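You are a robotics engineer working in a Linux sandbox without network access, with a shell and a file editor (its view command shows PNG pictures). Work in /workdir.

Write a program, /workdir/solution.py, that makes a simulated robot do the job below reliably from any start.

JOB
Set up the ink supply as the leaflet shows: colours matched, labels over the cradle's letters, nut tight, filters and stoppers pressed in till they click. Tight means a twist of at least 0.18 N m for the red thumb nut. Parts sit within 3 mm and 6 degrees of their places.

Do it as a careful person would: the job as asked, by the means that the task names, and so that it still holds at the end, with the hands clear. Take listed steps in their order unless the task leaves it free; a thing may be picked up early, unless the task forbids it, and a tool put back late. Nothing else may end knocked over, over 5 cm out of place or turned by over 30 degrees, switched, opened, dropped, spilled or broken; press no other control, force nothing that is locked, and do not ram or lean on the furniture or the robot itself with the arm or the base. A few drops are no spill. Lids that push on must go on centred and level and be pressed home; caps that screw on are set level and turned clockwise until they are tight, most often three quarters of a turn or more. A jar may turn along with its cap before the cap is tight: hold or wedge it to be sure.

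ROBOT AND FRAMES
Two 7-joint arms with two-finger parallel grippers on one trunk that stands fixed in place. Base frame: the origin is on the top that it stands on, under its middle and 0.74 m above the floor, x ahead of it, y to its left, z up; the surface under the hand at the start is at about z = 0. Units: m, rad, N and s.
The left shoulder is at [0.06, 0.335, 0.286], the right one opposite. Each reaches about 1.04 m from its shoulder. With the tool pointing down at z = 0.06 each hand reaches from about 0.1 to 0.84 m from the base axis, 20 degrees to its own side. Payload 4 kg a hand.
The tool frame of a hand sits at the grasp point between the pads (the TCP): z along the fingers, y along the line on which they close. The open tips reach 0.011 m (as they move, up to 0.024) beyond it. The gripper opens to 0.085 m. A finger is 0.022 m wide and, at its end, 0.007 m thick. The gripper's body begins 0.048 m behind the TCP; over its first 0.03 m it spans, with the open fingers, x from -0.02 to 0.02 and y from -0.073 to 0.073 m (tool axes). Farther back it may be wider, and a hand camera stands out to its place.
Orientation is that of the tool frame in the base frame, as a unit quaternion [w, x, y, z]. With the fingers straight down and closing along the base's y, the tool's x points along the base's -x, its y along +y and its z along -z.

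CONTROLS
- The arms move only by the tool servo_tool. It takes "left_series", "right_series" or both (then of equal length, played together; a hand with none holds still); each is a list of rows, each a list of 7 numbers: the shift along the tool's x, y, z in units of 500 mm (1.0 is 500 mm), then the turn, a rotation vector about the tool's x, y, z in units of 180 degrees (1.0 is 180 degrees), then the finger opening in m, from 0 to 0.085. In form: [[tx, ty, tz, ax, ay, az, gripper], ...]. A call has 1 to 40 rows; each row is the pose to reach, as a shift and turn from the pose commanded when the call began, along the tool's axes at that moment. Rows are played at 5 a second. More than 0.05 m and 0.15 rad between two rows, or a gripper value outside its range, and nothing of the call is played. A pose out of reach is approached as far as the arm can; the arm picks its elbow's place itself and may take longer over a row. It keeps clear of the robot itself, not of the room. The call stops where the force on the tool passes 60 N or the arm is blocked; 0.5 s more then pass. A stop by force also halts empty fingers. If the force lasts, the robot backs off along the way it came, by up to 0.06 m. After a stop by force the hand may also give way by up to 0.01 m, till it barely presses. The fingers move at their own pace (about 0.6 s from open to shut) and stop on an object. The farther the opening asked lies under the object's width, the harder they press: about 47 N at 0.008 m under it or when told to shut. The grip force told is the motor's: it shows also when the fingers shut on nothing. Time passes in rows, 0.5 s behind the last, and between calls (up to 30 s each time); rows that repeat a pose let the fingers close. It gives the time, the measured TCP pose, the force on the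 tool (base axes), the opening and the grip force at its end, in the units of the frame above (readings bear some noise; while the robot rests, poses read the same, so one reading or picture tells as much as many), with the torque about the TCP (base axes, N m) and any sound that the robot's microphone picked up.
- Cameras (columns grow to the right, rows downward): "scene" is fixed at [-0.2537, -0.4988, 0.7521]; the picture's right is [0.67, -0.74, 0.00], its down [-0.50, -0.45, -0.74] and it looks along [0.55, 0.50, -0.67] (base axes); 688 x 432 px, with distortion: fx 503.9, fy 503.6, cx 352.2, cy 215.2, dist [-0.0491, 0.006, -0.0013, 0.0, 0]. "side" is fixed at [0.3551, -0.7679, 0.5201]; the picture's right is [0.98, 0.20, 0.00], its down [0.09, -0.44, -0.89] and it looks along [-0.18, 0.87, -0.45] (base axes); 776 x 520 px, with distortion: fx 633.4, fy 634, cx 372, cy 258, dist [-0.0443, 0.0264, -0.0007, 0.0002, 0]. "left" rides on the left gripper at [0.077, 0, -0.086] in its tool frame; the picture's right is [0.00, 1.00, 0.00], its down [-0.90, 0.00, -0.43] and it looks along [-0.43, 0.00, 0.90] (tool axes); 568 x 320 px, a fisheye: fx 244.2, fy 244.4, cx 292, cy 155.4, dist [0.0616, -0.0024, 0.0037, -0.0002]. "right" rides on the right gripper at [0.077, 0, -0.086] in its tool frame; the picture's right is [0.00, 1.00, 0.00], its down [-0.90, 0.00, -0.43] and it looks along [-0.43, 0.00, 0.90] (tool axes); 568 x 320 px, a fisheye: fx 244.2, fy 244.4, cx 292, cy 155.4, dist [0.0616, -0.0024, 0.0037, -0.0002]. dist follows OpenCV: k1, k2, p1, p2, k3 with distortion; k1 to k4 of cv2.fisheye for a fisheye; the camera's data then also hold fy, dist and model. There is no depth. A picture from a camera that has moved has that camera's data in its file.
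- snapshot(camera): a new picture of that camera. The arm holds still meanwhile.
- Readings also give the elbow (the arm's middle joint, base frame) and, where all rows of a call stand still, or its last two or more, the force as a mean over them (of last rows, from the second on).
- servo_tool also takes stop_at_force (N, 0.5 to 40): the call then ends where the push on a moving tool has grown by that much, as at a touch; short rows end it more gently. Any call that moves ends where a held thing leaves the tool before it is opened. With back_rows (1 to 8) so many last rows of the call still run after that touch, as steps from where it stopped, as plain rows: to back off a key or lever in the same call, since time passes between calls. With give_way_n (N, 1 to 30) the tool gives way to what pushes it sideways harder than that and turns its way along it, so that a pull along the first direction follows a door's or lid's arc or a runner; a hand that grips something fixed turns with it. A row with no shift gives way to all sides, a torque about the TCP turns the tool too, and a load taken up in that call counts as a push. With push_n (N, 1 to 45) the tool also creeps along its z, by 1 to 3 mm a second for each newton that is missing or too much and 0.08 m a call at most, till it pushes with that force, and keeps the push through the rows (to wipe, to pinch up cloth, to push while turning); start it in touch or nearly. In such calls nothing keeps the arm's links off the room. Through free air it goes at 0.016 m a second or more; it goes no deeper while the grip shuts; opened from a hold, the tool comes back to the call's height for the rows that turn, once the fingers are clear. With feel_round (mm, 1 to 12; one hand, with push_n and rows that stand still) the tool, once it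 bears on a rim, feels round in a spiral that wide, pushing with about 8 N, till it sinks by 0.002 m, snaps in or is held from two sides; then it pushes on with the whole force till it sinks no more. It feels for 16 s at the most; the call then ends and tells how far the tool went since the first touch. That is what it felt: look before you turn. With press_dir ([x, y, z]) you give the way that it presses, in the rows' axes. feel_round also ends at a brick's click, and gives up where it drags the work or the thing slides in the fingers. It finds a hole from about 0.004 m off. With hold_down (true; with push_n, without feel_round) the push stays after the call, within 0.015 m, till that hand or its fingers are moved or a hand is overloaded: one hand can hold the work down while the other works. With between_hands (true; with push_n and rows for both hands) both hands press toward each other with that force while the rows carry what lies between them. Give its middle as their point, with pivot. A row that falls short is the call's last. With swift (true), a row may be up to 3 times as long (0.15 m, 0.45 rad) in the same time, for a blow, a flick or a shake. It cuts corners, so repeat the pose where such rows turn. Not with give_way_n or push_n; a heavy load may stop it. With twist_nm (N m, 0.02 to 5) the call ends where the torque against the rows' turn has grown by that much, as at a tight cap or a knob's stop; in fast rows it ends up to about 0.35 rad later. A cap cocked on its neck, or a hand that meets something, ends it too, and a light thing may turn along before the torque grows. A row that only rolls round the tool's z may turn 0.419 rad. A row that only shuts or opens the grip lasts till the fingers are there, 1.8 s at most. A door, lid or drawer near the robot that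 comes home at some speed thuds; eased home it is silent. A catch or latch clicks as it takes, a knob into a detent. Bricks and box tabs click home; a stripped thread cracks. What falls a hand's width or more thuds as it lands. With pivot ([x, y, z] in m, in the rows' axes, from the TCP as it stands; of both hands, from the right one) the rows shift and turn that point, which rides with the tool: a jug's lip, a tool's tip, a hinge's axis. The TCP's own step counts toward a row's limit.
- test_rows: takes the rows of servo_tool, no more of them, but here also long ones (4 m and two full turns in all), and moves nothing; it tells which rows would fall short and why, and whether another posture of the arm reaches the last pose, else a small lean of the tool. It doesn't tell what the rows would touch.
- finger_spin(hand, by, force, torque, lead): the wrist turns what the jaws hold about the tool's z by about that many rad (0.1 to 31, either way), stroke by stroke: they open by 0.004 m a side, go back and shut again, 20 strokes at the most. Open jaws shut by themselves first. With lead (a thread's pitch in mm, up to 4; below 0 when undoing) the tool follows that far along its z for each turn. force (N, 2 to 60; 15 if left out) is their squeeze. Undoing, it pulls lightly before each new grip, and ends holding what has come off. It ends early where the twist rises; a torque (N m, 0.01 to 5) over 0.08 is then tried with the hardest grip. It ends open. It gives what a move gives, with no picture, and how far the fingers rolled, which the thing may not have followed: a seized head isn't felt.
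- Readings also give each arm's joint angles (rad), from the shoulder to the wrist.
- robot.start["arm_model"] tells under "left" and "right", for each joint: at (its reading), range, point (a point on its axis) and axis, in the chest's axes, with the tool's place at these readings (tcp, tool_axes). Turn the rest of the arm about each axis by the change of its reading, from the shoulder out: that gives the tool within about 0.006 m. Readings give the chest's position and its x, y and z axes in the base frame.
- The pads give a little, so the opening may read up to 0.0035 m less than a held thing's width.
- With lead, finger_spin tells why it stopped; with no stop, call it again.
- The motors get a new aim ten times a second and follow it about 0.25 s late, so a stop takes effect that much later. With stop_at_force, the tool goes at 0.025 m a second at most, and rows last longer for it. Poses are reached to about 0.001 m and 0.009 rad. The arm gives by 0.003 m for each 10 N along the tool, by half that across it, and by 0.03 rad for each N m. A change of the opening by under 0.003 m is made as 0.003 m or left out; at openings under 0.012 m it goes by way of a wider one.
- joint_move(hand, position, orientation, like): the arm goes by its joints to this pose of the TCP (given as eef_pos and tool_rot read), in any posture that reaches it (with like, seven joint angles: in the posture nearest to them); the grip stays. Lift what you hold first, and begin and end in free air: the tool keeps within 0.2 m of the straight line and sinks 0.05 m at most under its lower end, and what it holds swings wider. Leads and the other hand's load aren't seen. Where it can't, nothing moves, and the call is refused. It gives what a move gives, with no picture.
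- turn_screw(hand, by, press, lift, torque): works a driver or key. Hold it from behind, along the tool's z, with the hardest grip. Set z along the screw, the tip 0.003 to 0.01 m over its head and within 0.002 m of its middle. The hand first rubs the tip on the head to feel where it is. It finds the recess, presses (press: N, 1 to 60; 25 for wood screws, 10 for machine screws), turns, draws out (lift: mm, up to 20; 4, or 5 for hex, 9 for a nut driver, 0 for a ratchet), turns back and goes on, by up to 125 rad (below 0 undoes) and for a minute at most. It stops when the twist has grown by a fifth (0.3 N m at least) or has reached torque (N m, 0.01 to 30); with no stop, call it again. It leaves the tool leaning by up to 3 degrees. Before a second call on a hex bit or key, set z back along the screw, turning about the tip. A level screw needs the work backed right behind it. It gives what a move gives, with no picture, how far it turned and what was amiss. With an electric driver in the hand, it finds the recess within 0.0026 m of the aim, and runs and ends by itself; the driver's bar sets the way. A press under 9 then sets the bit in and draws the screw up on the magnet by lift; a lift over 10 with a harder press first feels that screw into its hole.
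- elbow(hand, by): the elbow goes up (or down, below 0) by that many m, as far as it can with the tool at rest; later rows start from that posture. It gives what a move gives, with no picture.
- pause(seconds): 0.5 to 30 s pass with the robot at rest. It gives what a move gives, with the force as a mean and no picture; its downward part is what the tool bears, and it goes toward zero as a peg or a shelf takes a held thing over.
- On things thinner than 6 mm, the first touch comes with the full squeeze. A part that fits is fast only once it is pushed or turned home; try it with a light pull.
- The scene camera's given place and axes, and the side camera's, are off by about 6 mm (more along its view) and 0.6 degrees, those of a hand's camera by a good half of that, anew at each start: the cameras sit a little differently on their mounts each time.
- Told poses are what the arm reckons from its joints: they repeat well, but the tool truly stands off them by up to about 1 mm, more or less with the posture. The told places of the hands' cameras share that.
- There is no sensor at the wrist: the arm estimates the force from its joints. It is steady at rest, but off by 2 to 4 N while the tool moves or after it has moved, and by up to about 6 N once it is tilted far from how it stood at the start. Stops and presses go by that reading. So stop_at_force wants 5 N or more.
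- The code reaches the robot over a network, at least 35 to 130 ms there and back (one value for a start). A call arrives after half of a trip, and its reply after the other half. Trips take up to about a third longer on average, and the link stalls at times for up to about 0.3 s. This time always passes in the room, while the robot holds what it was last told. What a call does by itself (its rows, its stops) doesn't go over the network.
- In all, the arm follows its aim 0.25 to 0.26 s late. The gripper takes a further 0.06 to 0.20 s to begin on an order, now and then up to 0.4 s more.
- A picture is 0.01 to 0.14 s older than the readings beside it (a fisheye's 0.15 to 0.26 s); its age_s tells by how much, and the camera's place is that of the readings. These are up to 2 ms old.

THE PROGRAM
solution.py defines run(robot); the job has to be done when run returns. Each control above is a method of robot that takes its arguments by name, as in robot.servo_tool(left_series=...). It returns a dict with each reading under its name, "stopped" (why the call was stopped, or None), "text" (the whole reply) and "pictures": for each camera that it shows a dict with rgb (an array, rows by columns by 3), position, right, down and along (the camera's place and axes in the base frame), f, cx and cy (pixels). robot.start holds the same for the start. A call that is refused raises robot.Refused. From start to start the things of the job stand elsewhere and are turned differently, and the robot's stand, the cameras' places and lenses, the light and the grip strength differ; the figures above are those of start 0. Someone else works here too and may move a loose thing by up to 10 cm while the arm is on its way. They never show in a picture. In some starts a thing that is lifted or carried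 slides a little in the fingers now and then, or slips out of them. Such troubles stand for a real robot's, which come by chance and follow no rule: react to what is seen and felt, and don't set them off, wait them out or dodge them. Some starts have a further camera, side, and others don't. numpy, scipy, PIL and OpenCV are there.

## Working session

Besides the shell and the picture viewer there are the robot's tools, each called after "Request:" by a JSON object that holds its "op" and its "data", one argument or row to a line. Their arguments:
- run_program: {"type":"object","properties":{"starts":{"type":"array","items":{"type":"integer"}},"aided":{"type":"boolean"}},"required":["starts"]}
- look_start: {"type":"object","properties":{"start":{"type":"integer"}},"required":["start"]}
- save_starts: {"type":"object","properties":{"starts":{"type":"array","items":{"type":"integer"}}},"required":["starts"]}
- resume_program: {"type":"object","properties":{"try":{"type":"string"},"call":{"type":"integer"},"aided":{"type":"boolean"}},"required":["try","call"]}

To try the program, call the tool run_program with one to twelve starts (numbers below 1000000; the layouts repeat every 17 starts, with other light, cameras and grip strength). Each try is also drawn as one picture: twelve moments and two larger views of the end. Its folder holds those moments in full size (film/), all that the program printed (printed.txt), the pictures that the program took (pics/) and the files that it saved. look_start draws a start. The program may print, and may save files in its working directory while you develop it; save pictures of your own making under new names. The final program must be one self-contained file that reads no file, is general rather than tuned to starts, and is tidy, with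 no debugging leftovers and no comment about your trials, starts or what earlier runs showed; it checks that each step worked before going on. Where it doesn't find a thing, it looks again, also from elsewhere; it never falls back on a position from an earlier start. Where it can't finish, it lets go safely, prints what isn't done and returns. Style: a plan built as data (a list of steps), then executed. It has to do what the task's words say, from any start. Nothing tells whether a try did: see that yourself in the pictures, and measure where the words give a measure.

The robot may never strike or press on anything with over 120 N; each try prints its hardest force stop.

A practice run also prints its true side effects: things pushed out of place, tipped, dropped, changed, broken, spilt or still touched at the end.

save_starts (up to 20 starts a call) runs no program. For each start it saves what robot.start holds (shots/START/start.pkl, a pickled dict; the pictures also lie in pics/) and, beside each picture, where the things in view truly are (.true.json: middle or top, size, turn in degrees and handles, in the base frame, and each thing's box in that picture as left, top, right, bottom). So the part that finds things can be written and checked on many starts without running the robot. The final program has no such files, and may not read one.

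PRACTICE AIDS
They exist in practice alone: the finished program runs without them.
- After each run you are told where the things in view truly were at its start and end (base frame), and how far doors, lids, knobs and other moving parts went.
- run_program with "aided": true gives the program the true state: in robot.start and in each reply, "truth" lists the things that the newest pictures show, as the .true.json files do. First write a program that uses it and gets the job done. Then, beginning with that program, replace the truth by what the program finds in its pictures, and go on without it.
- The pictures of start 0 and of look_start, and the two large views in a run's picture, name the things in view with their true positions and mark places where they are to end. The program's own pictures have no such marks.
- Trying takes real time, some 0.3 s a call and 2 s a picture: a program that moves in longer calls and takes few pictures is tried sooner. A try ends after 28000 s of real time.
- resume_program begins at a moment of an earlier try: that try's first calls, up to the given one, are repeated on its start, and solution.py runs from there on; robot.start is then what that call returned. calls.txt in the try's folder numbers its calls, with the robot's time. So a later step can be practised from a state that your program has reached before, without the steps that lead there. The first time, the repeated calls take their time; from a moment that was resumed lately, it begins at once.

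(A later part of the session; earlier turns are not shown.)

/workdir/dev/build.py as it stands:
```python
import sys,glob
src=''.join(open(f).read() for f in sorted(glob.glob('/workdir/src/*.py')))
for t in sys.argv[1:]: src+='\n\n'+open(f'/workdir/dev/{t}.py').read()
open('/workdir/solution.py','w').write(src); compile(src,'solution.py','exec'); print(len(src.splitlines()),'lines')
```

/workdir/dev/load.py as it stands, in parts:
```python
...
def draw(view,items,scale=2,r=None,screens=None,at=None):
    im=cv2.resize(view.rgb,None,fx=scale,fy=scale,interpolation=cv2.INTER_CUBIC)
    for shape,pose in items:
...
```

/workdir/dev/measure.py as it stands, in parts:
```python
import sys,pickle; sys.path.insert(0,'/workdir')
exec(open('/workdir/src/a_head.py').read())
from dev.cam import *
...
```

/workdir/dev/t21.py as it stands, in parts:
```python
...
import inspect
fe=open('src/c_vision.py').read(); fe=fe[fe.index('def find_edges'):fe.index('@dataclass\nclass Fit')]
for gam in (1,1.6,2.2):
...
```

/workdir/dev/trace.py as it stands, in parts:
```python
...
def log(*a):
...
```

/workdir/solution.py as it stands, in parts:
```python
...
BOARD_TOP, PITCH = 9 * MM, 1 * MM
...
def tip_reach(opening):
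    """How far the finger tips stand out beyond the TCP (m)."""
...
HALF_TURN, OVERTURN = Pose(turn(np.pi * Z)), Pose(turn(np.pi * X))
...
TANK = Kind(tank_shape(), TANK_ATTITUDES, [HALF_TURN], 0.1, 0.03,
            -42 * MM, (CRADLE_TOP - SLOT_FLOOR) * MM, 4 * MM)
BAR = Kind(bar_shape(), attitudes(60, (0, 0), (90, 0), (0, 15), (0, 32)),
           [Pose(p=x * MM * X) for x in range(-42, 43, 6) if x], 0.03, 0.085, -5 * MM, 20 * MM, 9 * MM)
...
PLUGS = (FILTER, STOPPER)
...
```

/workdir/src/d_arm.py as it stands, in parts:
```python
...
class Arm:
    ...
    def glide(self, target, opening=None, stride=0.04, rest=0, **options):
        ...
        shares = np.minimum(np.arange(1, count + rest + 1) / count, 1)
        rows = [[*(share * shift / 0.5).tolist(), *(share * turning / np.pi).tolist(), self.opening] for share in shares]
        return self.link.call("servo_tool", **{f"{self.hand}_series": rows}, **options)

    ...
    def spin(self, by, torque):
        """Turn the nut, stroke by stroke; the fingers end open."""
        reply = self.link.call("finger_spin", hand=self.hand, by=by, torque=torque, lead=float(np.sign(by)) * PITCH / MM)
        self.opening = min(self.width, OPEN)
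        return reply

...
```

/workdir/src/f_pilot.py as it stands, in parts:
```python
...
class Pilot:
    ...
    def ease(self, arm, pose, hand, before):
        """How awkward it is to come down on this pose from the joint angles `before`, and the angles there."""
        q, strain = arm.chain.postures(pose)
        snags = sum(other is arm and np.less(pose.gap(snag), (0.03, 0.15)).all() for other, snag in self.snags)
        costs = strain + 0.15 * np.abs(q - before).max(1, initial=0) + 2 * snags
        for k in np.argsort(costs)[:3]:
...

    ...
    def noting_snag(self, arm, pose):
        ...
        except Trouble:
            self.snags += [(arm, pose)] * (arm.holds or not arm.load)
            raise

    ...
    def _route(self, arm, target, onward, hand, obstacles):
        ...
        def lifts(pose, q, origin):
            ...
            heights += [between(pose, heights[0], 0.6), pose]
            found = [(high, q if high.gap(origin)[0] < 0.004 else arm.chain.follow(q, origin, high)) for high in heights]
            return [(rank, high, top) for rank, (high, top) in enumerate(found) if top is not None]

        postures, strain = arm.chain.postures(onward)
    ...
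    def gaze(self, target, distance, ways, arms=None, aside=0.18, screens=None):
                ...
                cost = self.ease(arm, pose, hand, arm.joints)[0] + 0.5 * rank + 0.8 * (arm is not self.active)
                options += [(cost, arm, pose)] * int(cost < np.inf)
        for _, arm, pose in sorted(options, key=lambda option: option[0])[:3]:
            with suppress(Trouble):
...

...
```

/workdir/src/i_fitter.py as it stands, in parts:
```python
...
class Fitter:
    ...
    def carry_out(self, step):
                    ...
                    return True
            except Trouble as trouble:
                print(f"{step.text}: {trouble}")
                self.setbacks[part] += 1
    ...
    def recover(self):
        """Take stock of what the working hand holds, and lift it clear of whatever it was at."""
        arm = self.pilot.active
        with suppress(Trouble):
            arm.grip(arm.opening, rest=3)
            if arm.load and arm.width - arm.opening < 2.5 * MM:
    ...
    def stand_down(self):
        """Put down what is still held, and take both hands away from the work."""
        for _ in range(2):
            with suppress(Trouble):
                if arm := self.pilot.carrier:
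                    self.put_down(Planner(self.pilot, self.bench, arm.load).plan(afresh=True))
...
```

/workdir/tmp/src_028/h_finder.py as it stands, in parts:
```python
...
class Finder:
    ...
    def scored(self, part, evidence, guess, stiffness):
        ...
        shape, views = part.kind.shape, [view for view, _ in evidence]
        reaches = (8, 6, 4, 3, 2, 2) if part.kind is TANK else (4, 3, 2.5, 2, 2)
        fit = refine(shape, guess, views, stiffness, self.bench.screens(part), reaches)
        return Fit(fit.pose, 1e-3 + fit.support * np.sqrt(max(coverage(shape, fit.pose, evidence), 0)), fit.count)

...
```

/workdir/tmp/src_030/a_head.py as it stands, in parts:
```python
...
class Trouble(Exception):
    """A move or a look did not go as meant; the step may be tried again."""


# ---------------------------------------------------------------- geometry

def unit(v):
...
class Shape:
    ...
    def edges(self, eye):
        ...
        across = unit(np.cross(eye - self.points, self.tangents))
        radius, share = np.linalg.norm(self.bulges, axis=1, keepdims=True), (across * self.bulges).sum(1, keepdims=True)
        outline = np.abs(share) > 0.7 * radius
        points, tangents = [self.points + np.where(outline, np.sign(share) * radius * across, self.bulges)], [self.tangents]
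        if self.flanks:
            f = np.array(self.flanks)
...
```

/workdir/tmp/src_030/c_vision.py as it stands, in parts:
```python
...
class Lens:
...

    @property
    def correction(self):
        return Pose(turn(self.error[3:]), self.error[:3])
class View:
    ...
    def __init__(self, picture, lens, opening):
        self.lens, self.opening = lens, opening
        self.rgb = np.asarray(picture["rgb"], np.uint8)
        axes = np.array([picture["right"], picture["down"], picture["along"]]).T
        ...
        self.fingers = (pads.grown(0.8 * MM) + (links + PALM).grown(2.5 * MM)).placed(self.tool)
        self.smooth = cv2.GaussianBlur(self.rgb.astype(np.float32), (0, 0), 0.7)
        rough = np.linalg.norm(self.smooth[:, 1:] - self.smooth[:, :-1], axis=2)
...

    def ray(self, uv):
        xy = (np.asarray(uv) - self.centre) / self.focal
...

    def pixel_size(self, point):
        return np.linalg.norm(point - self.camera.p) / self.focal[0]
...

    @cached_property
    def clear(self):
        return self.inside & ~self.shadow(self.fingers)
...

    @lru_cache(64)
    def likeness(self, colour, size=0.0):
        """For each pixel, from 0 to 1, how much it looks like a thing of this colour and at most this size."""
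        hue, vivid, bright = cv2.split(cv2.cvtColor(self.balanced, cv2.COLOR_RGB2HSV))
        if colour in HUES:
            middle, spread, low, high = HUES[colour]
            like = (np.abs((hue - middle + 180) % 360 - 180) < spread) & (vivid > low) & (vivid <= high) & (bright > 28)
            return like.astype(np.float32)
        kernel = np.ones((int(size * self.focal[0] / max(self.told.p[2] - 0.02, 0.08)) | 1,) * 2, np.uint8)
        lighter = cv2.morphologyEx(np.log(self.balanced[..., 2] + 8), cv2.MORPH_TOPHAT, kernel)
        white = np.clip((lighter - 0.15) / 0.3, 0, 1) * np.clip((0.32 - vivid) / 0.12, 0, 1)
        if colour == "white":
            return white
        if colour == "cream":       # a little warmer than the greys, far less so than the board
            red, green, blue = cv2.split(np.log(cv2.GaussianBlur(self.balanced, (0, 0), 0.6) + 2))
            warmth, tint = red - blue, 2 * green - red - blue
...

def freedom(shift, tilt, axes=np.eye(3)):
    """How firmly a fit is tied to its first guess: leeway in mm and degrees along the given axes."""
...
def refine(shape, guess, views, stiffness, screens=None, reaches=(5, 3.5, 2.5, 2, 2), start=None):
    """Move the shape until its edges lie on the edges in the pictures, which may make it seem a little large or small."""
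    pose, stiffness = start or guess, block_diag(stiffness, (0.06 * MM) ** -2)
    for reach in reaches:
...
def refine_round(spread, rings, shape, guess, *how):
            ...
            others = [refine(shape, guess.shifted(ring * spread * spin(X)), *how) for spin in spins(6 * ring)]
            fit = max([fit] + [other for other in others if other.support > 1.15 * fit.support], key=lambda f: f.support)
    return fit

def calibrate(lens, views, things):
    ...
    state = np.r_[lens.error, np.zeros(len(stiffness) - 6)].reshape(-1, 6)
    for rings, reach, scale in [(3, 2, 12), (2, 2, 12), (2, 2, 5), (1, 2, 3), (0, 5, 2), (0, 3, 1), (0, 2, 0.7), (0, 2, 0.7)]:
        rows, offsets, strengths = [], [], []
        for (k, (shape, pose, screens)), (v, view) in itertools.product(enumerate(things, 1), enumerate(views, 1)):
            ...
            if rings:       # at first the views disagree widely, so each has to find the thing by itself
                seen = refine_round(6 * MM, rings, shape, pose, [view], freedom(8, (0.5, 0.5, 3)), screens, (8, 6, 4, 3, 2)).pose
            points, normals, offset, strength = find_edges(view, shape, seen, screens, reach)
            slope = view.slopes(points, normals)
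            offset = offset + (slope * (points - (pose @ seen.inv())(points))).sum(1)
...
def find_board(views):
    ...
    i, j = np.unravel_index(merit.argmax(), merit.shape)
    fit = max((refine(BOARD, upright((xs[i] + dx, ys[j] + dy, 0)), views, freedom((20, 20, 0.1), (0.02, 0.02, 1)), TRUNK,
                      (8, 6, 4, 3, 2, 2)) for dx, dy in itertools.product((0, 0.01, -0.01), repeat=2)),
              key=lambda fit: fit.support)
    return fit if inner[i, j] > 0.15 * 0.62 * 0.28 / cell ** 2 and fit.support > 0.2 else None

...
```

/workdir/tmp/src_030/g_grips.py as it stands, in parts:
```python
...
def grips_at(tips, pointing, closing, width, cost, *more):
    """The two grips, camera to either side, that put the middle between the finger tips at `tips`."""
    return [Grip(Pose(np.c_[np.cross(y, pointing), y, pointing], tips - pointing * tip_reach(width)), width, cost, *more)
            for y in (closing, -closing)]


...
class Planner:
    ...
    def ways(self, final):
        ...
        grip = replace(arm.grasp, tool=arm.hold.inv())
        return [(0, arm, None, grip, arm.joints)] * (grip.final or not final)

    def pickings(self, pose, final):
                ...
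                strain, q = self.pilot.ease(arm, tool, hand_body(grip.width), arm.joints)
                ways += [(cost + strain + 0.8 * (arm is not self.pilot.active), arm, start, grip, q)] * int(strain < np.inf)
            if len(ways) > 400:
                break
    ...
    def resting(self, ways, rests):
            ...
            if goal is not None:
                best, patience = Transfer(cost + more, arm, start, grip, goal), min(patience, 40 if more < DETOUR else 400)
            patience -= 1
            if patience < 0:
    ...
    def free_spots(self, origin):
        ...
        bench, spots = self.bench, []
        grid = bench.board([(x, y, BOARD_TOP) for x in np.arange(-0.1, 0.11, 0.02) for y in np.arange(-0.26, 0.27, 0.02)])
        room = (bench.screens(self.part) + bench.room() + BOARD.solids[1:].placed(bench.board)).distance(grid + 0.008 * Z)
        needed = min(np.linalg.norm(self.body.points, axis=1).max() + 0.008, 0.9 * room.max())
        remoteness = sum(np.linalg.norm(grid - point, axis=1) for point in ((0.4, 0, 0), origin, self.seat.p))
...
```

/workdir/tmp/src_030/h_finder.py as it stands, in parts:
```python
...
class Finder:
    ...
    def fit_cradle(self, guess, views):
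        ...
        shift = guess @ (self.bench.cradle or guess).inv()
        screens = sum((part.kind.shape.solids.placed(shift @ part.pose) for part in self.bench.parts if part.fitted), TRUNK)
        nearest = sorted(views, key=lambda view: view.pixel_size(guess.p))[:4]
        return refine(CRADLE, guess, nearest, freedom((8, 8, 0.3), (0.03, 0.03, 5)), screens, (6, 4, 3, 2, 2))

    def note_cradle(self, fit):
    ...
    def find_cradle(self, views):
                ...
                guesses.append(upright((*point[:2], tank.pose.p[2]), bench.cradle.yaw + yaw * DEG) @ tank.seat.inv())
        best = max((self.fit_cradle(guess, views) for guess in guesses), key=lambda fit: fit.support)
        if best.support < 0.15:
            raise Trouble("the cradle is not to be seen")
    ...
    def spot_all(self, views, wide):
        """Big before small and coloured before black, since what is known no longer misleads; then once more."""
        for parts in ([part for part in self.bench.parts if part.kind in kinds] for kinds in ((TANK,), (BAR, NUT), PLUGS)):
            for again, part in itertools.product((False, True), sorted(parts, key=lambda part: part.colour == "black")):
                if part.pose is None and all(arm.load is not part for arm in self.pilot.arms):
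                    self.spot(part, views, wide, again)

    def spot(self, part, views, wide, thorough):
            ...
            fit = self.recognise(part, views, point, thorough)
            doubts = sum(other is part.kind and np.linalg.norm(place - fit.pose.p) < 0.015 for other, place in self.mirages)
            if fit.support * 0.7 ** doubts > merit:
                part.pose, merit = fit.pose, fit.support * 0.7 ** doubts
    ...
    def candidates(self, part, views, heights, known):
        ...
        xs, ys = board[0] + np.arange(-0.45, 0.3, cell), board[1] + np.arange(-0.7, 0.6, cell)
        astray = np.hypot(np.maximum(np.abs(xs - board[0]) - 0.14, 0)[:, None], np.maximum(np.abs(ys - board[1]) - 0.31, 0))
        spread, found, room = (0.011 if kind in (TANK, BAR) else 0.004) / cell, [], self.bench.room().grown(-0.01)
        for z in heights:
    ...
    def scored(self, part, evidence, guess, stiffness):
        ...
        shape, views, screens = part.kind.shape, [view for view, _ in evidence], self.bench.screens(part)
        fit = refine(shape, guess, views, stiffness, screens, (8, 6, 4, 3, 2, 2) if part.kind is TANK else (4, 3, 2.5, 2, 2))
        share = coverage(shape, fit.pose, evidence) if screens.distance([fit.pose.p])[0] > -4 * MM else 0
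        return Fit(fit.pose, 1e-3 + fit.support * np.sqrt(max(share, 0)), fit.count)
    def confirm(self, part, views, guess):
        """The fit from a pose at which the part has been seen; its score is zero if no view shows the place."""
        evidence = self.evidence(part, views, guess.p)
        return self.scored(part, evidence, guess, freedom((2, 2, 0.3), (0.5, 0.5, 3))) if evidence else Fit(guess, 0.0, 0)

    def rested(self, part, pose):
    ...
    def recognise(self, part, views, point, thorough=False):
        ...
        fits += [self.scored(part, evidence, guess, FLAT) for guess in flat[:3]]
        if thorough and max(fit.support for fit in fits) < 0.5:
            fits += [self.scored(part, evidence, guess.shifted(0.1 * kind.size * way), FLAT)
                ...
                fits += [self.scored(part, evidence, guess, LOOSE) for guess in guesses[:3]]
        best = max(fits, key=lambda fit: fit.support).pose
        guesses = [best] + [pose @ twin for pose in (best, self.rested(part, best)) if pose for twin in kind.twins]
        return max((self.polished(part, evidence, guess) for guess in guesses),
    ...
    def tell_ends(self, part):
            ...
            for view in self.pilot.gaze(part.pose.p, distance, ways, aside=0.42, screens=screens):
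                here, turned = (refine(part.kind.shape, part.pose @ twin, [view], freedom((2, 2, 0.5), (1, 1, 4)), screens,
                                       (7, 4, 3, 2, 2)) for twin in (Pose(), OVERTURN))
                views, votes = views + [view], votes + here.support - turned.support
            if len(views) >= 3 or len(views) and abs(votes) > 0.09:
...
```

```bash
cd /workdir && cat > /tmp/p3.py <<'EOF'
from dev.sub import sub
sub('a_head.py',
'''        radius, share = np.linalg.norm(self.bulges, axis=1, keepdims=True), (across * self.bulges).sum(1, keepdims=True)
        outline = np.abs(share) > 0.7 * radius
        points, tangents = [self.points + np.where(outline, np.sign(share) * radius * across, self.bulges)], [self.tangents]
''','''        radius = np.linalg.norm(self.bulges, axis=1, keepdims=True)
        share = (across * self.bulges).sum(1, keepdims=True)
        crests = np.where(np.abs(share) > 0.7 * radius, np.sign(share) * radius * across, self.bulges)
        points, tangents = [self.points + crests], [self.tangents]
''')
sub('c_vision.py',
'''    """Move the shape until its edges lie on the edges in the pictures, which may make it seem a little large or small."""
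''','''    """Move the shape until its edges lie on those in the pictures, which may show it a little large or small."""
''',
'''            fit = max([fit] + [other for other in others if other.support > 1.15 * fit.support], key=lambda f: f.support)
''','''            best = max(others, key=lambda other: other.support)
            fit = best if best.support > 1.15 * fit.support else fit
''',
'''    for rings, reach, scale in [(3, 2, 12), (2, 2, 12), (2, 2, 5), (1, 2, 3), (0, 5, 2), (0, 3, 1), (0, 2, 0.7), (0, 2, 0.7)]:
''','''    rounds = [(3, 2, 12), (2, 2, 12), (2, 2, 5), (1, 2, 3), (0, 5, 2), (0, 3, 1), (0, 2, 0.7), (0, 2, 0.7)]
    for rings, reach, scale in rounds:
''',
'''                seen = refine_round(6 * MM, rings, shape, pose, [view], freedom(8, (0.5, 0.5, 3)), screens, (8, 6, 4, 3, 2)).pose
''','''                seen = refine_round(6 * MM, rings, shape, pose, [view], freedom(8, (0.5, 0.5, 3)), screens,
                                    (8, 6, 4, 3, 2)).pose
''',
'''    fit = max((refine(BOARD, upright((xs[i] + dx, ys[j] + dy, 0)), views, freedom((20, 20, 0.1), (0.02, 0.02, 1)), TRUNK,
                      (8, 6, 4, 3, 2, 2)) for dx, dy in itertools.product((0, 0.01, -0.01), repeat=2)),
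              key=lambda fit: fit.support)
''','''    guesses = [upright((xs[i] + dx, ys[j] + dy, 0)) for dx, dy in itertools.product((0, 0.01, -0.01), repeat=2)]
    stiffness = freedom((20, 20, 0.1), (0.02, 0.02, 1))
    fit = strongest(refine(BOARD, guess, views, stiffness, TRUNK, (8, 6, 4, 3, 2, 2)) for guess in guesses)
''',
'''            best = max(others, key=lambda other: other.support)
''','''            best = strongest(others)
''',
'''def freedom(shift, tilt, axes=np.eye(3)):''','''def strongest(fits):
    return max(fits, key=lambda fit: fit.support)


def freedom(shift, tilt, axes=np.eye(3)):''')
sub('d_arm.py',
'''        rows = [[*(share * shift / 0.5).tolist(), *(share * turning / np.pi).tolist(), self.opening] for share in shares]
''','''        rows = [np.r_[share * shift / 0.5, share * turning / np.pi, self.opening].tolist() for share in shares]
''',
'''        reply = self.link.call("finger_spin", hand=self.hand, by=by, torque=torque, lead=float(np.sign(by)) * PITCH / MM)
''','''        lead = float(np.sign(by)) * PITCH / MM
        reply = self.link.call("finger_spin", hand=self.hand, by=by, torque=torque, lead=lead)
''')
sub('f_pilot.py',
'''            found = [(high, q if high.gap(origin)[0] < 0.004 else arm.chain.follow(q, origin, high)) for high in heights]
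            return [(rank, high, top) for rank, (high, top) in enumerate(found) if top is not None]
''','''            tops = [q if high.gap(origin)[0] < 0.004 else arm.chain.follow(q, origin, high) for high in heights]
            return [(rank, high, top) for rank, (high, top) in enumerate(zip(heights, tops)) if top is not None]
''',
'''            q, strain = arm.chain.postures(pose)
            stops += [(np.abs(q[k] - first).max() + np.abs(q[k] - last).max(), pose, q[k]) for k in np.argsort(strain)[:1]]
''','''            postures, strain = arm.chain.postures(pose)
            for q in postures[np.argsort(strain)[:1]]:
                stops.append((np.abs(q - first).max() + np.abs(q - last).max(), pose, q))
''',
'''                options += [(cost, arm, pose)] * int(cost < np.inf)
''','''                if cost < np.inf:
                    options.append((cost, arm, pose))
''',
'''            self.snags += [(arm, pose)] * (arm.holds or not arm.load)
''','''            if arm.holds or not arm.load:
                self.snags.append((arm, pose))
''')
sub('g_grips.py',
'''    return [Grip(Pose(np.c_[np.cross(y, pointing), y, pointing], tips - pointing * tip_reach(width)), width, cost, *more)
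            for y in (closing, -closing)]
''','''    tcp = tips - pointing * tip_reach(width)
    return [Grip(Pose(np.c_[np.cross(y, pointing), y, pointing], tcp), width, cost, *more) for y in (closing, -closing)]
''',
'''                ways += [(cost + strain + 0.8 * (arm is not self.pilot.active), arm, start, grip, q)] * int(strain < np.inf)
''','''                if strain < np.inf:
                    ways.append((cost + strain + 0.8 * (arm is not self.pilot.active), arm, start, grip, q))
''',
'''                best, patience = Transfer(cost + more, arm, start, grip, goal), min(patience, 40 if more < DETOUR else 400)
''','''                best = Transfer(cost + more, arm, start, grip, goal)
                patience = min(patience, 40 if more < DETOUR else 400)
''',
'''        grid = bench.board([(x, y, BOARD_TOP) for x in np.arange(-0.1, 0.11, 0.02) for y in np.arange(-0.26, 0.27, 0.02)])
        room = (bench.screens(self.part) + bench.room() + BOARD.solids[1:].placed(bench.board)).distance(grid + 0.008 * Z)
''','''        xs, ys = np.arange(-0.1, 0.11, 0.02), np.arange(-0.26, 0.27, 0.02)
        grid = bench.board([(x, y, BOARD_TOP) for x in xs for y in ys])
        solids = bench.screens(self.part) + bench.room() + BOARD.solids[1:].placed(bench.board)
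        room = solids.distance(grid + 0.008 * Z)
''',
'''        return [(0, arm, None, grip, arm.joints)] * (grip.final or not final)
''','''        return [(0, arm, None, grip, arm.joints)] if grip.final or not final else []
''')
sub('h_finder.py',
'''        screens = sum((part.kind.shape.solids.placed(shift @ part.pose) for part in self.bench.parts if part.fitted), TRUNK)
''','''        fitted = [part.kind.shape.solids.placed(shift @ part.pose) for part in self.bench.parts if part.fitted]
''',
'''        return refine(CRADLE, guess, nearest, freedom((8, 8, 0.3), (0.03, 0.03, 5)), screens, (6, 4, 3, 2, 2))
''','''        stiffness = freedom((8, 8, 0.3), (0.03, 0.03, 5))
        return refine(CRADLE, guess, nearest, stiffness, sum(fitted, TRUNK), (6, 4, 3, 2, 2))
''',
'''        best = max((self.fit_cradle(guess, views) for guess in guesses), key=lambda fit: fit.support)
''','''        best = strongest(self.fit_cradle(guess, views) for guess in guesses)
''',
'''        for parts in ([part for part in self.bench.parts if part.kind in kinds] for kinds in ((TANK,), (BAR, NUT), PLUGS)):
            for again, part in itertools.product((False, True), sorted(parts, key=lambda part: part.colour == "black")):
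                if part.pose is None and all(arm.load is not part for arm in self.pilot.arms):
                    self.spot(part, views, wide, again)
''','''        parts = sorted(self.bench.parts, key=lambda part: part.colour == "black")
        for kinds, again, part in itertools.product(((TANK,), (BAR, NUT), PLUGS), (False, True), parts):
            if part.kind in kinds and part.pose is None and all(arm.load is not part for arm in self.pilot.arms):
                self.spot(part, views, wide, again)
''',
'''            doubts = sum(other is part.kind and np.linalg.norm(place - fit.pose.p) < 0.015 for other, place in self.mirages)
''','''            doubts = sum(np.linalg.norm(p - fit.pose.p) < 0.015 for kind, p in self.mirages if kind is part.kind)
''',
'''        astray = np.hypot(np.maximum(np.abs(xs - board[0]) - 0.14, 0)[:, None], np.maximum(np.abs(ys - board[1]) - 0.31, 0))
''','''        astray = np.hypot(np.maximum(np.abs(xs - board[0]) - BOARD.solids.half[0, 0], 0)[:, None],
                          np.maximum(np.abs(ys - board[1]) - BOARD.solids.half[0, 1], 0))
''',
'''        fit = refine(shape, guess, views, stiffness, screens, (8, 6, 4, 3, 2, 2) if part.kind is TANK else (4, 3, 2.5, 2, 2))
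''','''        reaches = (8, 6, 4, 3, 2, 2) if part.kind is TANK else (4, 3, 2.5, 2, 2)
        fit = refine(shape, guess, views, stiffness, screens, reaches)
''',
'''        evidence = self.evidence(part, views, guess.p)
        return self.scored(part, evidence, guess, freedom((2, 2, 0.3), (0.5, 0.5, 3))) if evidence else Fit(guess, 0.0, 0)
''','''        evidence, stiffness = self.evidence(part, views, guess.p), freedom((2, 2, 0.3), (0.5, 0.5, 3))
        return self.scored(part, evidence, guess, stiffness) if evidence else Fit(guess, 0.0, 0)
''',
'''                here, turned = (refine(part.kind.shape, part.pose @ twin, [view], freedom((2, 2, 0.5), (1, 1, 4)), screens,
                                       (7, 4, 3, 2, 2)) for twin in (Pose(), OVERTURN))
''','''                here, turned = (refine(part.kind.shape, part.pose @ twin, [view], freedom((2, 2, 0.5), (1, 1, 4)),
                                       screens, (7, 4, 3, 2, 2)) for twin in (Pose(), OVERTURN))
''',
'''        if thorough and max(fit.support for fit in fits) < 0.5:''','''        if thorough and strongest(fits).support < 0.5:''',
'''        best = max(fits, key=lambda fit: fit.support).pose
''','''        best = strongest(fits).pose
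''')
sub('a_head.py','''    """A move or a look did not go as meant; the step may be tried again."""
''','''    """A move or a look did not go as meant; the step may be tried again."""


MISHAPS = (Trouble, ValueError, LookupError, cv2.error)     # pictures that show too little can upset the sums, too
''')
sub('i_fitter.py',
'''            except Trouble as trouble:
''','''            except MISHAPS as trouble:
''',
'''        arm = self.pilot.active
        with suppress(Trouble):
''','''        arm = self.pilot.active or self.pilot.arms[0]
        with suppress(Trouble):
''',
'''        for _ in range(2):
            with suppress(Trouble):
                if arm := self.pilot.carrier:''','''        for _ in range(2):
            with suppress(*MISHAPS):
                if arm := self.pilot.carrier:''')
EOF
PYTHONPATH=. python3 /tmp/p3.py && awk 'length>120{print FILENAME":"FNR": "length": "$0}' src/*.py; python3 dev/build.py && cat > dev/lint.py <<'EOF'
# poor man's lint: undefined globals, unused top-level names, unused imports, unused locals
import ast,builtins,symtable,re
src=open('/workdir/solution.py').read(); tree=ast.parse(src); top=symtable.symtable(src,'s','exec')
G={s.get_name() for s in top.get_symbols() if s.is_assigned() or s.is_imported() or s.is_namespace()}
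def walk(t):
    for s in t.get_symbols():
        n=s.get_name()
        if s.is_global() and s.is_referenced() and n not in G and not hasattr(builtins,n): print('undefined',n,'in',t.get_name())
        if t.get_type()=='function' and s.is_local() and not s.is_referenced() and not n.startswith(('_','.')) and n!='self':
            if not any(n in c.get_frees() for c in t.get_children() if c.get_type()=='function'): print('unused local',n,'in',t.get_name(),t.get_lineno())
    for c in t.get_children(): walk(c)
walk(top)
names=G|{n.name for n in ast.walk(tree) if isinstance(n,ast.FunctionDef)}|{n.attr for n in ast.walk(tree) if isinstance(n,ast.Attribute) and isinstance(n.ctx,ast.Store)}
for n in sorted(names):
    if len(re.findall(r'\b%s\b'%n,src))<2 and not n.startswith('__'): print('unused',n)
EOF
python3 dev/lint.py; grep -n -i -E "start [0-9]|layout|trial|run [0-9]|debug|TODO|open\(|pickle" solution.py
```

```text
2288 lines
unused local xs in rectangle 219
unused local ys in rectangle 219
unused local z in rectangle 219
unused local normals in slopes 419
unused local uv in slopes 419
unused local spread in refine_round 582
unused local score in silhouettes 631
unused local xs in find_board 671
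unused local ys in find_board 671
unused local pattern in cradle_guesses 688
unused local screens in label_votes 720
unused local zs in genexpr 724
unused local wrists in postures 782
unused local count in attitudes 929
unused local but in things 1061
unused local cradle in screens 1076
unused local part in lookalikes 1081
unused local hand in _straight 1239
unused local obstacles in _straight 1239
unused local target in _route 1252
unused local costs in _route 1252
unused local q in lifts 1254
unused local origin in lifts 1254
unused local chain in _sweep_is_clear 1288
unused local sights in lambda 1297
unused local target in watch 1297
unused local screens in watch 1297
unused local R in watch 1297
unused local heading in watch 1297
unused local cost in grips_at 1386
unused local more in grips_at 1386
unused local tcp in grips_at 1386
unused local grips in grips_for 1471
unused local axis in rest_attitudes 1484
unused local spot in rests 1610
unused local ys in free_spots 1619
unused local height in sweep 1691
unused local shift in fit_cradle 1708
unused local heading in spot 1769
unused local around in evidence 1813
unused local step in recognise 1854
unused local heading in tell_ends 1910
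unused local side in tell_ends 1910
unused local pitches in view_cradle 1926
unused on_level
2005:            todo = [self.pilot.carrier.load] if self.pilot.carrier else [part for part in parts if not part.fitted]
2006:            part = min(todo, key=self.setbacks.__getitem__, default=None)
```

```bash
cd /workdir && grep -n "\.ray(\|on_level\|view\.opening\|self\.opening" src/c_vision.py src/h_finder.py src/f_pilot.py; cat > /tmp/p4.py <<'EOF'
from dev.sub import sub
s=open('/workdir/src/c_vision.py').read()
a=s.index('    def ray(self, uv):'); b=s.index('    def pixel_size')
sub('c_vision.py',s[a:b],'','        self.lens, self.opening = lens, opening\n','        self.lens = lens\n')
EOF
PYTHONPATH=. python3 /tmp/p4.py; python3 dev/build.py; python3 dev/lint.py | grep -v "unused local"; cat dev/t30.py; export OMP_NUM_THREADS=1; (timeout 500 python3 dev/t30.py 030_start81 > tmp/a.txt 2>&1 &  timeout 500 python3 dev/t71.py 0 6 14 > tmp/b.txt 2>&1; wait); cat tmp/a.txt tmp/b.txt
```

```text
src/c_vision.py:20:        self.lens, self.opening = lens, opening
src/c_vision.py:61:    def on_level(self, uv, z):
src/c_vision.py:62:        ray, eye = self.ray(uv), self.camera.p
2277 lines
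exec(open('/workdir/dev/rv.py').read())
import re
class P0:
    arms=[]; gaze=lambda *a,**k:[]
def fromlog(run):
    L=open(f'/workdir/runs/{run}/log.txt').read(); lens={h:Lens() for h in HANDS}; nums=lambda s:np.array(s.split(),float)
    for h,a,c in re.findall(r'lens (\w+) \d+ \[(.*?)\] \[(.*?)\]',L): lens[h].error=np.r_[nums(a)*MM,nums(c)*DEG]
    if run=='027_start36': lens['right'].error=np.r_[np.array([-3.4,.9,-1.2])*MM,np.array([0,0,-.4])*DEG]
    b=Bench(); m=re.search(r'\[(\d+) \d+\] letters: cradle \[(.*?)\].*?yaw (\S+)',L); b.cradle=upright(nums(m[2])*MM,float(m[3])*DEG)
    V=views(run,lens); vs=[v for k,v in V.items() if k<=int(m[1])]; b.board=find_board(vs[:2]).pose
    return b,V,vs[2:]
def tname(part): return {TANK:part.colour+' ink',BAR:'clamp bar',NUT:'nut',FILTER:'filter',STOPPER:part.colour+' stopper'}[part.kind]
for s in sys.argv[1:]:
    b,V,vs=fromlog(s); F=Finder(P0,b); t0=time.time(); F.spot_all(vs,False); out=[]
    for p in b.parts:
        T=[t['centre'] for v in vs if v.truth for t in true(v,tname(p))]
        out.append('--' if p.pose is None else '%.0f'%min(np.linalg.norm(p.middle-c)*1000 for c in T) if T else '?')
    print(s,'%.0fs'%(time.time()-t0),' '.join(out),flush=True)
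030_start81 45s 1 1 1 1 2 1 1 1 1 1 1 1 1 1
6 blaT:r0/0 cyaT:r1/15 yelT:r1/0 magT:r1/15 cla:r0/0 thu:r0/0 fil:r7/130>r2/41 fil:r5/33 fil:r5/90>l3/41 fil:l5/90>l2/41 blaS:l4/33 cyaS:r7/130>r3/41 yelS:l4/41 magS:r5/33 55s sim 683
14 blaT:r1/0 cyaT:r2/45>r0/0 yelT:r1/15 magT:r1/0 cla:r0/0 thu:r0/0 fil:r2/17 fil:r2/50 fil:l6/33 fil:r2/41 blaS:r4/41 cyaS:l4/41 yelS:r8/118>r2/41 magS:r4/33 36s sim 585
```

```bash
cd /workdir && python3 dev/build.py && rm -rf tmp/src_031 && cp -r src tmp/src_031 && tail -12 solution.py
```

```text
2277 lines
    Step("press each stopper into the wide port of its colour", (FILTER, STOPPER), Fitter.plug_in),
]


def run(robot):
    fitter = Fitter(robot)
    undone = list(itertools.dropwhile(fitter.carry_out, PLAN))
    fitter.stand_down()
    for step in undone:
        print(f"Not done: {step.text}.")
    missing = [part.name for part in fitter.bench.parts if not part.fitted]
    print(f"Not in place: {', '.join(missing)}." if missing else "All parts of the ink supply are fitted.")
```

Request:
{"op": "run_program", "data": {
  "starts": [85,86,87,88,91,92,93,94,100]
}}

```text
start 85: the simulator could not run this start; take another

start 86: the simulator could not run this start; take another

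start 87: the simulator could not run this start; take another

start 88: the simulator could not run this start; take another

start 91: the simulator could not run this start; take another

start 92: the simulator could not run this start; take another

start 93: the simulator could not run this start; take another

start 94: the simulator could not run this start; take another

start 100: the simulator could not run this start; take another
```

```bash
cd /workdir && ls -la runs | tail -14; ls runs/031* 2>/dev/null | head -40; df -h /workdir /tmp; du -sh runs
```

```text
drwxr-xr-x  4 agent agent 4096 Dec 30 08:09 030_start80
drwxr-xr-x  4 agent agent 4096 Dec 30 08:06 030_start81
drwxr-xr-x  4 agent agent 4096 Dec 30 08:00 030_start82
drwxr-xr-x  4 agent agent 4096 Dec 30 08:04 030_start84
drwxr-xr-x  4 agent agent 4096 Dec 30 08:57 031_start100
drwxr-xr-x  4 agent agent 4096 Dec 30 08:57 031_start85
drwxr-xr-x  4 agent agent 4096 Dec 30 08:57 031_start86
drwxr-xr-x  4 agent agent 4096 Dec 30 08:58 031_start87
drwxr-xr-x  4 agent agent 4096 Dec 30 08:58 031_start88
drwxr-xr-x  4 agent agent 4096 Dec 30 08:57 031_start91
drwxr-xr-x  4 agent agent 4096 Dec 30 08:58 031_start92
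drwxr-xr-x  4 agent agent 4096 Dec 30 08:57 031_start93
drwxr-xr-x  4 agent agent 4096 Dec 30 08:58 031_start94
drwxr-xr-x  2 agent agent 4096 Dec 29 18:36 fake
runs/031_start100:
pics
printed.txt
solution.py

runs/031_start85:
pics
printed.txt
solution.py

runs/031_start86:
pics
printed.txt
solution.py

runs/031_start87:
pics
printed.txt
solution.py

runs/031_start88:
pics
printed.txt
solution.py

runs/031_start91:
pics
printed.txt
solution.py

runs/031_start92:
pics
printed.txt
solution.py

runs/031_start93:
pics
printed.txt
solution.py

Filesystem      Size  Used Avail Use% Mounted on
/dev/vda        252G  6.5G   75G   8% /
/dev/vda        252G  6.5G   75G   8% /
5.0G	runs
```

```bash
cd /workdir && for r in runs/031_*; do echo "== $r: $(ls $r/pics | wc -l) files; printed: $(wc -c < $r/printed.txt)"; head -5 $r/printed.txt; ls -lt --time-style=full-iso $r/pics | sed -n '2p;$p'; done; for r in runs/029_*; do echo "== $r: $(ls $r | tr '\n' ' ' | cut -c1-100) $(ls $r/pics | wc -l)"; ls -lt --time-style=full-iso $r/pics | sed -n '2p;$p'; done; uptime; free -g; ps aux --sort=-%cpu | head
```

```text
== runs/031_start100: 248 files; printed: 69
lay the clamp bar over the post: the clamp bar is not in the fingers
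-rw-r--r-- 1 agent agent    275 1970-01-01 00:00:00.000000000 +0000 000_left.json
-rw-r--r-- 1 agent agent 248348 1970-01-01 00:00:00.000000000 +0000 648_right.png
== runs/031_start85: 246 files; printed: 116
stand the tanks in their slots, labels over the letters: the fingers met something on their way to the magenta tank
-rw-r--r-- 1 agent agent    273 1970-01-01 00:00:00.000000000 +0000 000_left.json
-rw-r--r-- 1 agent agent 204166 1970-01-01 00:00:00.000000000 +0000 687_left.png
== runs/031_start86: 260 files; printed: 275
press the air filters into the narrow ports: the right hand fell short of its aim (stopped (right hand): the held thing left the tool; the commanded pose is now the measured one)
press the air filters into the narrow ports: the filter of the black tank is not in the fingers
-rw-r--r-- 1 agent agent    273 1970-01-01 00:00:00.000000000 +0000 000_left.json
-rw-r--r-- 1 agent agent 213187 1970-01-01 00:00:00.000000000 +0000 644_right.png
== runs/031_start87: 216 files; printed: 176
press the air filters into the narrow ports: the filter of the black tank did not click
press the air filters into the narrow ports: the filter of the black tank did not click
-rw-r--r-- 1 agent agent    269 1970-01-01 00:00:00.000000000 +0000 000_left.json
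-rw-r--r-- 1 agent agent 291301 1970-01-01 00:00:00.000000000 +0000 648_right.png
== runs/031_start88: 260 files; printed: 274
press the air filters into the narrow ports: the left hand fell short of its aim (stopped (left hand): the held thing left the tool; the commanded pose is now the measured one)
press the air filters into the narrow ports: the filter of the yellow tank is not in the fingers
-rw-r--r-- 1 agent agent    275 1970-01-01 00:00:00.000000000 +0000 000_left.json
-rw-r--r-- 1 agent agent 296427 1970-01-01 00:00:00.000000000 +0000 693_right.png
== runs/031_start91: 244 files; printed: 0
-rw-r--r-- 1 agent agent    272 1970-01-01 00:00:00.000000000 +0000 000_left.json
-rw-r--r-- 1 agent agent 285442 1970-01-01 00:00:00.000000000 +0000 665_right.png
== runs/031_start92: 240 files; printed: 475
stand the tanks in their slots, labels over the letters: the magenta tank caught on its way in
stand the tanks in their slots, labels over the letters: the magenta tank caught on its way in
stand the tanks in their slots, labels over the letters: the magenta tank caught on its way in
stand the tanks in their slots, labels over the letters: the magenta tank caught on its way in
stand the tanks in their slots, labels over the letters: the magenta tank caught on its way in
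-rw-r--r-- 1 agent agent    273 1970-01-01 00:00:00.000000000 +0000 000_left.json
-rw-r--r-- 1 agent agent 235454 1970-01-01 00:00:00.000000000 +0000 655_left.png
== runs/031_start93: 262 files; printed: 204
stand the tanks in their slots, labels over the letters: the cyan tank did not get over its seat (stopped in row 15 (right hand): the held thing left the tool; the commanded pose is now the measured one)
-rw-r--r-- 1 agent agent    271 1970-01-01 00:00:00.000000000 +0000 000_left.json
-rw-r--r-- 1 agent agent 192442 1970-01-01 00:00:00.000000000 +0000 665_right.png
== runs/031_start94: 228 files; printed: 0
-rw-r--r-- 1 agent agent    271 1970-01-01 00:00:00.000000000 +0000 000_left.json
-rw-r--r-- 1 agent agent 247622 1970-01-01 00:00:00.000000000 +0000 624_right.png
== runs/029_start55: log.txt pics printed.txt s_p0.pkl s_p1.pkl s_p2.pkl s_p3.pkl s_p4.pkl s_p5.pkl s_p6.pkl s_p8.pkl s_r 194
-rw-r--r-- 1 agent agent    273 1970-01-01 00:00:00.000000000 +0000 000_left.json
-rw-r--r-- 1 agent agent 244768 1970-01-01 00:00:00.000000000 +0000 473_right.png
== runs/029_start56: log.txt pics printed.txt s_p0.pkl s_p1.pkl s_p2.pkl s_p3.pkl s_p4.pkl s_r260.pkl s_r326.pkl s_r373.p 176
-rw-r--r-- 1 agent agent    269 1970-01-01 00:00:00.000000000 +0000 000_left.json
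-rw-r--r-- 1 agent agent 285774 1970-01-01 00:00:00.000000000 +0000 428_right.png
== runs/029_start61: log.txt pics printed.txt s_p0.pkl s_p1.pkl s_p2.pkl s_p3.pkl s_p4.pkl s_p5.pkl s_p6.pkl s_p7.pkl s_s 178
-rw-r--r-- 1 agent agent    270 1970-01-01 00:00:00.000000000 +0000 000_left.json
-rw-r--r-- 1 agent agent 266810 1970-01-01 00:00:00.000000000 +0000 461_right.png
== runs/029_start62: log.txt pics printed.txt s_p0.pkl s_p1.pkl s_p2.pkl s_p3.pkl s_p4.pkl s_p5.pkl s_p7.pkl s_p8.pkl s_p 196
-rw-r--r-- 1 agent agent    273 1970-01-01 00:00:00.000000000 +0000 000_left.json
-rw-r--r-- 1 agent agent 201634 1970-01-01 00:00:00.000000000 +0000 492_left.png
== runs/029_start63: log.txt pics printed.txt s_p1.pkl s_r142.pkl s_r156.pkl s_r192.pkl s_r208.pkl s_r225.pkl s_r242.pkl  206
-rw-r--r-- 1 agent agent    271 1970-01-01 00:00:00.000000000 +0000 000_left.json
-rw-r--r-- 1 agent agent 241379 1970-01-01 00:00:00.000000000 +0000 476_right.png
== runs/029_start64: log.txt pics printed.txt s_p0.pkl s_p1.pkl s_p2.pkl s_p3.pkl s_p4.pkl s_p5.pkl s_p6.pkl s_p7.pkl s_r 196
-rw-r--r-- 1 agent agent    273 1970-01-01 00:00:00.000000000 +0000 000_left.json
-rw-r--r-- 1 agent agent 237530 1970-01-01 00:00:00.000000000 +0000 515_left.png
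== runs/029_start65: log.txt pics printed.txt s_p0.pkl s_p1.pkl s_p2.pkl s_p3.pkl s_p4.pkl s_p5.pkl s_p6.pkl s_p7.pkl s_p 188
-rw-r--r-- 1 agent agent    273 1970-01-01 00:00:00.000000000 +0000 000_left.json
-rw-r--r-- 1 agent agent 297142 1970-01-01 00:00:00.000000000 +0000 490_right.png
== runs/029_start66: calls.txt film film.png log.pkl log.txt pics printed.txt s_p0.pkl s_p1.pkl s_p10.pkl s_p11.pkl s_p12 278
-rw-r--r-- 1 agent agent    270 1970-01-01 00:00:00.000000000 +0000 000_left.json
-rw-r--r-- 1 agent agent 266400 1970-01-01 00:00:00.000000000 +0000 749_right.png
== runs/029_start67: log.txt pics printed.txt s_p0.pkl s_p1.pkl s_p2.pkl s_p3.pkl s_p4.pkl s_p5.pkl s_p6.pkl s_p8.pkl s_p 198
-rw-r--r-- 1 agent agent    273 1970-01-01 00:00:00.000000000 +0000 000_left.json
-rw-r--r-- 1 agent agent 265884 1970-01-01 00:00:00.000000000 +0000 500_right.png
 13:05:50 up 19:30,  0 users,  load average: 0.00, 0.00, 0.00
               total        used        free      shared  buff/cache   available
Mem:               3           0           3           0           0           3
Swap:              0           0           0
USER       PID %CPU %MEM    VSZ   RSS TTY      STAT START   TIME COMMAND
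agent     5992  6.2  0.0   5716  3016 ?        S    13:05   0:00 bash /dev/fd/3
root        51  3.6  0.0      0     0 ?        S    Dec29  42:35 [kswapd0]
root         1  0.4  0.3  67404 14880 ?        S<Ll Dec29   5:24 /process_api --firecracker-init --addr 0.0.0.0:2024 --max-ws-buffer-size 32768 --block-local-connections --log-vsock-port 5002 --control-vsock-port 5001 --listen-vsock-port 2024 --tcp-readiness-only --auth-required
root       357  0.2  0.0      0     0 ?        I<   Dec29   3:28 [kworker/1:1H-kblockd]
root        15  0.0  0.0      0     0 ?        I    Dec29   0:24 [rcu_preempt]
root        24  0.0  0.0      0     0 ?        S    Dec29   0:03 [ksoftirqd/1]
root      4479  0.0  0.0      0     0 ?        I    10:37   0:00 [kworker/0:1-events]
```

```bash
cd /workdir && for r in runs/029_* runs/030_* runs/031_*; do f=$(ls $r/pics/*.png | sort -V | tail -1); g=$(ls $r/pics/*.png | sort -V | sed -n 6p); echo "$r first $(stat -c %z $g | cut -c12-19) last $(stat -c %z $f | cut -c12-19) $(basename $f) printed $(stat -c %z $r/printed.txt | cut -c12-19) dir $(stat -c %y $r | cut -c12-19)"; done
```

```text
runs/029_start55 first 02:43:32 last 03:13:31 473_right.png printed 03:08:14 dir 03:11:44
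runs/029_start56 first 02:43:34 last 03:11:04 428_right.png printed 03:29:34 dir 03:31:59
runs/029_start61 first 02:44:00 last 03:15:39 461_right.png printed 02:43:25 dir 03:12:16
runs/029_start62 first 02:43:09 last 03:13:19 492_left.png printed 03:04:40 dir 03:14:36
runs/029_start63 first 02:43:06 last 03:15:03 476_right.png printed 04:15:53 dir 03:11:48
runs/029_start64 first 02:43:36 last 03:14:28 515_left.png printed 02:54:02 dir 03:14:10
runs/029_start65 first 02:43:07 last 03:44:46 490_right.png printed 02:42:32 dir 03:11:49
runs/029_start66 first 02:43:07 last 04:25:41 749_right.png printed 04:25:47 dir 04:26:20
runs/029_start67 first 02:43:35 last 03:14:24 500_right.png printed 04:15:52 dir 03:14:10
runs/030_start72 first 07:16:50 last 08:05:30 808_right.png printed 08:05:38 dir 08:06:22
runs/030_start73 first 07:17:31 last 08:00:27 734_left.png printed 08:00:36 dir 08:01:18
runs/030_start78 first 07:16:54 last 08:04:42 801_left.png printed 08:04:50 dir 08:05:31
runs/030_start79 first 07:16:57 last 08:00:08 789_right.png printed 08:00:20 dir 08:01:03
runs/030_start80 first 07:16:58 last 08:08:56 893_right.png printed 08:09:04 dir 08:09:50
runs/030_start81 first 07:17:35 last 08:05:45 793_left.png printed 08:05:57 dir 08:06:38
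runs/030_start82 first 07:17:33 last 08:00:05 694_right.png printed 08:00:13 dir 08:00:55
runs/030_start84 first 07:17:31 last 08:03:12 772_right.png printed 08:03:25 dir 08:04:09
runs/031_start100 first 08:58:12 last 10:02:03 648_right.png printed 09:10:44 dir 08:57:36
runs/031_start85 first 08:58:09 last 09:43:11 687_left.png printed 09:08:46 dir 08:57:37
runs/031_start86 first 08:58:12 last 09:37:35 644_right.png printed 09:35:15 dir 08:57:37
runs/031_start87 first 08:58:36 last 09:37:20 648_right.png printed 09:37:08 dir 08:58:02
runs/031_start88 first 08:58:54 last 10:00:59 693_right.png printed 09:25:20 dir 08:58:18
runs/031_start91 first 08:58:33 last 09:40:27 665_right.png printed 08:57:59 dir 08:57:59
runs/031_start92 first 08:58:37 last 09:38:28 655_left.png printed 09:15:42 dir 08:58:02
runs/031_start93 first 08:58:10 last 09:53:03 665_right.png printed 09:06:21 dir 08:57:36
runs/031_start94 first 08:58:37 last 09:38:21 624_right.png printed 08:58:02 dir 08:58:02
```

```bash
cd /workdir && cat > /tmp/p5.py <<'EOF'
from dev.sub import sub
sub('c_vision.py',
'''    @cached_property
    def balanced(self):''','''    @property
    def balanced(self):''',
'''    @lru_cache(64)
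    def likeness(self, colour, size=0.0):
        """For each pixel, from 0 to 1, how much it looks like a thing of this colour and at most this size."""
        hue, vivid, bright = cv2.split(cv2.cvtColor(self.balanced, cv2.COLOR_RGB2HSV))
        if colour in HUES:
            middle, spread, low, high = HUES[colour]
            like = (np.abs((hue - middle + 180) % 360 - 180) < spread) & (vivid > low) & (vivid <= high) & (bright > 28)
            return like.astype(np.float32)
''','''    def likeness(self, colour, size=0.0):
        """For each pixel, from 0 to 1, how much it looks like a thing of this colour and at most this size."""
        key = colour if colour in HUES else (colour, size)
        if key not in self.likenesses:
            self.likenesses[key] = np.round(255.0 * self._likeness(colour, size)).astype(np.uint8)
        return self.likenesses[key] / np.float32(255)

    def _likeness(self, colour, size):
        balanced = self.balanced
        hue, vivid, bright = cv2.split(cv2.cvtColor(balanced, cv2.COLOR_RGB2HSV))
        if colour in HUES:
            middle, spread, low, high = HUES[colour]
            return (np.abs((hue - middle + 180) % 360 - 180) < spread) & (vivid > low) & (vivid <= high) & (bright > 28)
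''',
'np.log(self.balanced[..., 2] + 8)','np.log(balanced[..., 2] + 8)',
'cv2.GaussianBlur(self.balanced, (0, 0), 0.6)','cv2.GaussianBlur(balanced, (0, 0), 0.6)',
'''        self.lens = lens
        self.rgb = np.asarray(picture["rgb"], np.uint8)
''','''        self.lens, self.likenesses = lens, {}
''',
'cv2.GaussianBlur(self.rgb.astype(np.float32), (0, 0), 0.7)','cv2.GaussianBlur(np.asarray(picture["rgb"], np.float32), (0, 0), 0.7)')
EOF
PYTHONPATH=. python3 /tmp/p5.py; grep -n "\.rgb\|balanced" src/*.py; sed -i 's/cv2.resize(view.rgb,/cv2.resize(view.smooth.clip(0,255).astype(np.uint8),/' dev/load.py; export OMP_NUM_THREADS=1; python3 dev/t77.py & python3 dev/t30.py 030_start81 030_start72; wait
```

```text
src/c_vision.py:85:    def balanced(self):
src/c_vision.py:102:        balanced = self.balanced
src/c_vision.py:103:        hue, vivid, bright = cv2.split(cv2.cvtColor(balanced, cv2.COLOR_RGB2HSV))
src/c_vision.py:108:        lighter = cv2.morphologyEx(np.log(balanced[..., 2] + 8), cv2.MORPH_TOPHAT, kernel)
src/c_vision.py:113:            red, green, blue = cv2.split(np.log(cv2.GaussianBlur(balanced, (0, 0), 0.6) + 2))
src/c_vision.py:315:    flat = [view.plan_view(np.log(view.balanced.min(2) + 10), BOARD_TOP + CRADLE_TOP * MM, xs, ys) for view in views]
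src/c_vision.py:350:        seen = [view.sample(view.balanced, view.project(p))[0].min(1)[view.sees(p, screens)] for p in (label, plain)]
030_start81 47s 1 1 1 1 2 1 1 1 1 1 1 1 1 1
python 11
loaded 85
pics 98
views 151 20
spotted 198 peak 209.2421875
freed 178
030_start72 41s 2 1 1 1 2 0 0 0 1 1 1 1 1 1
```

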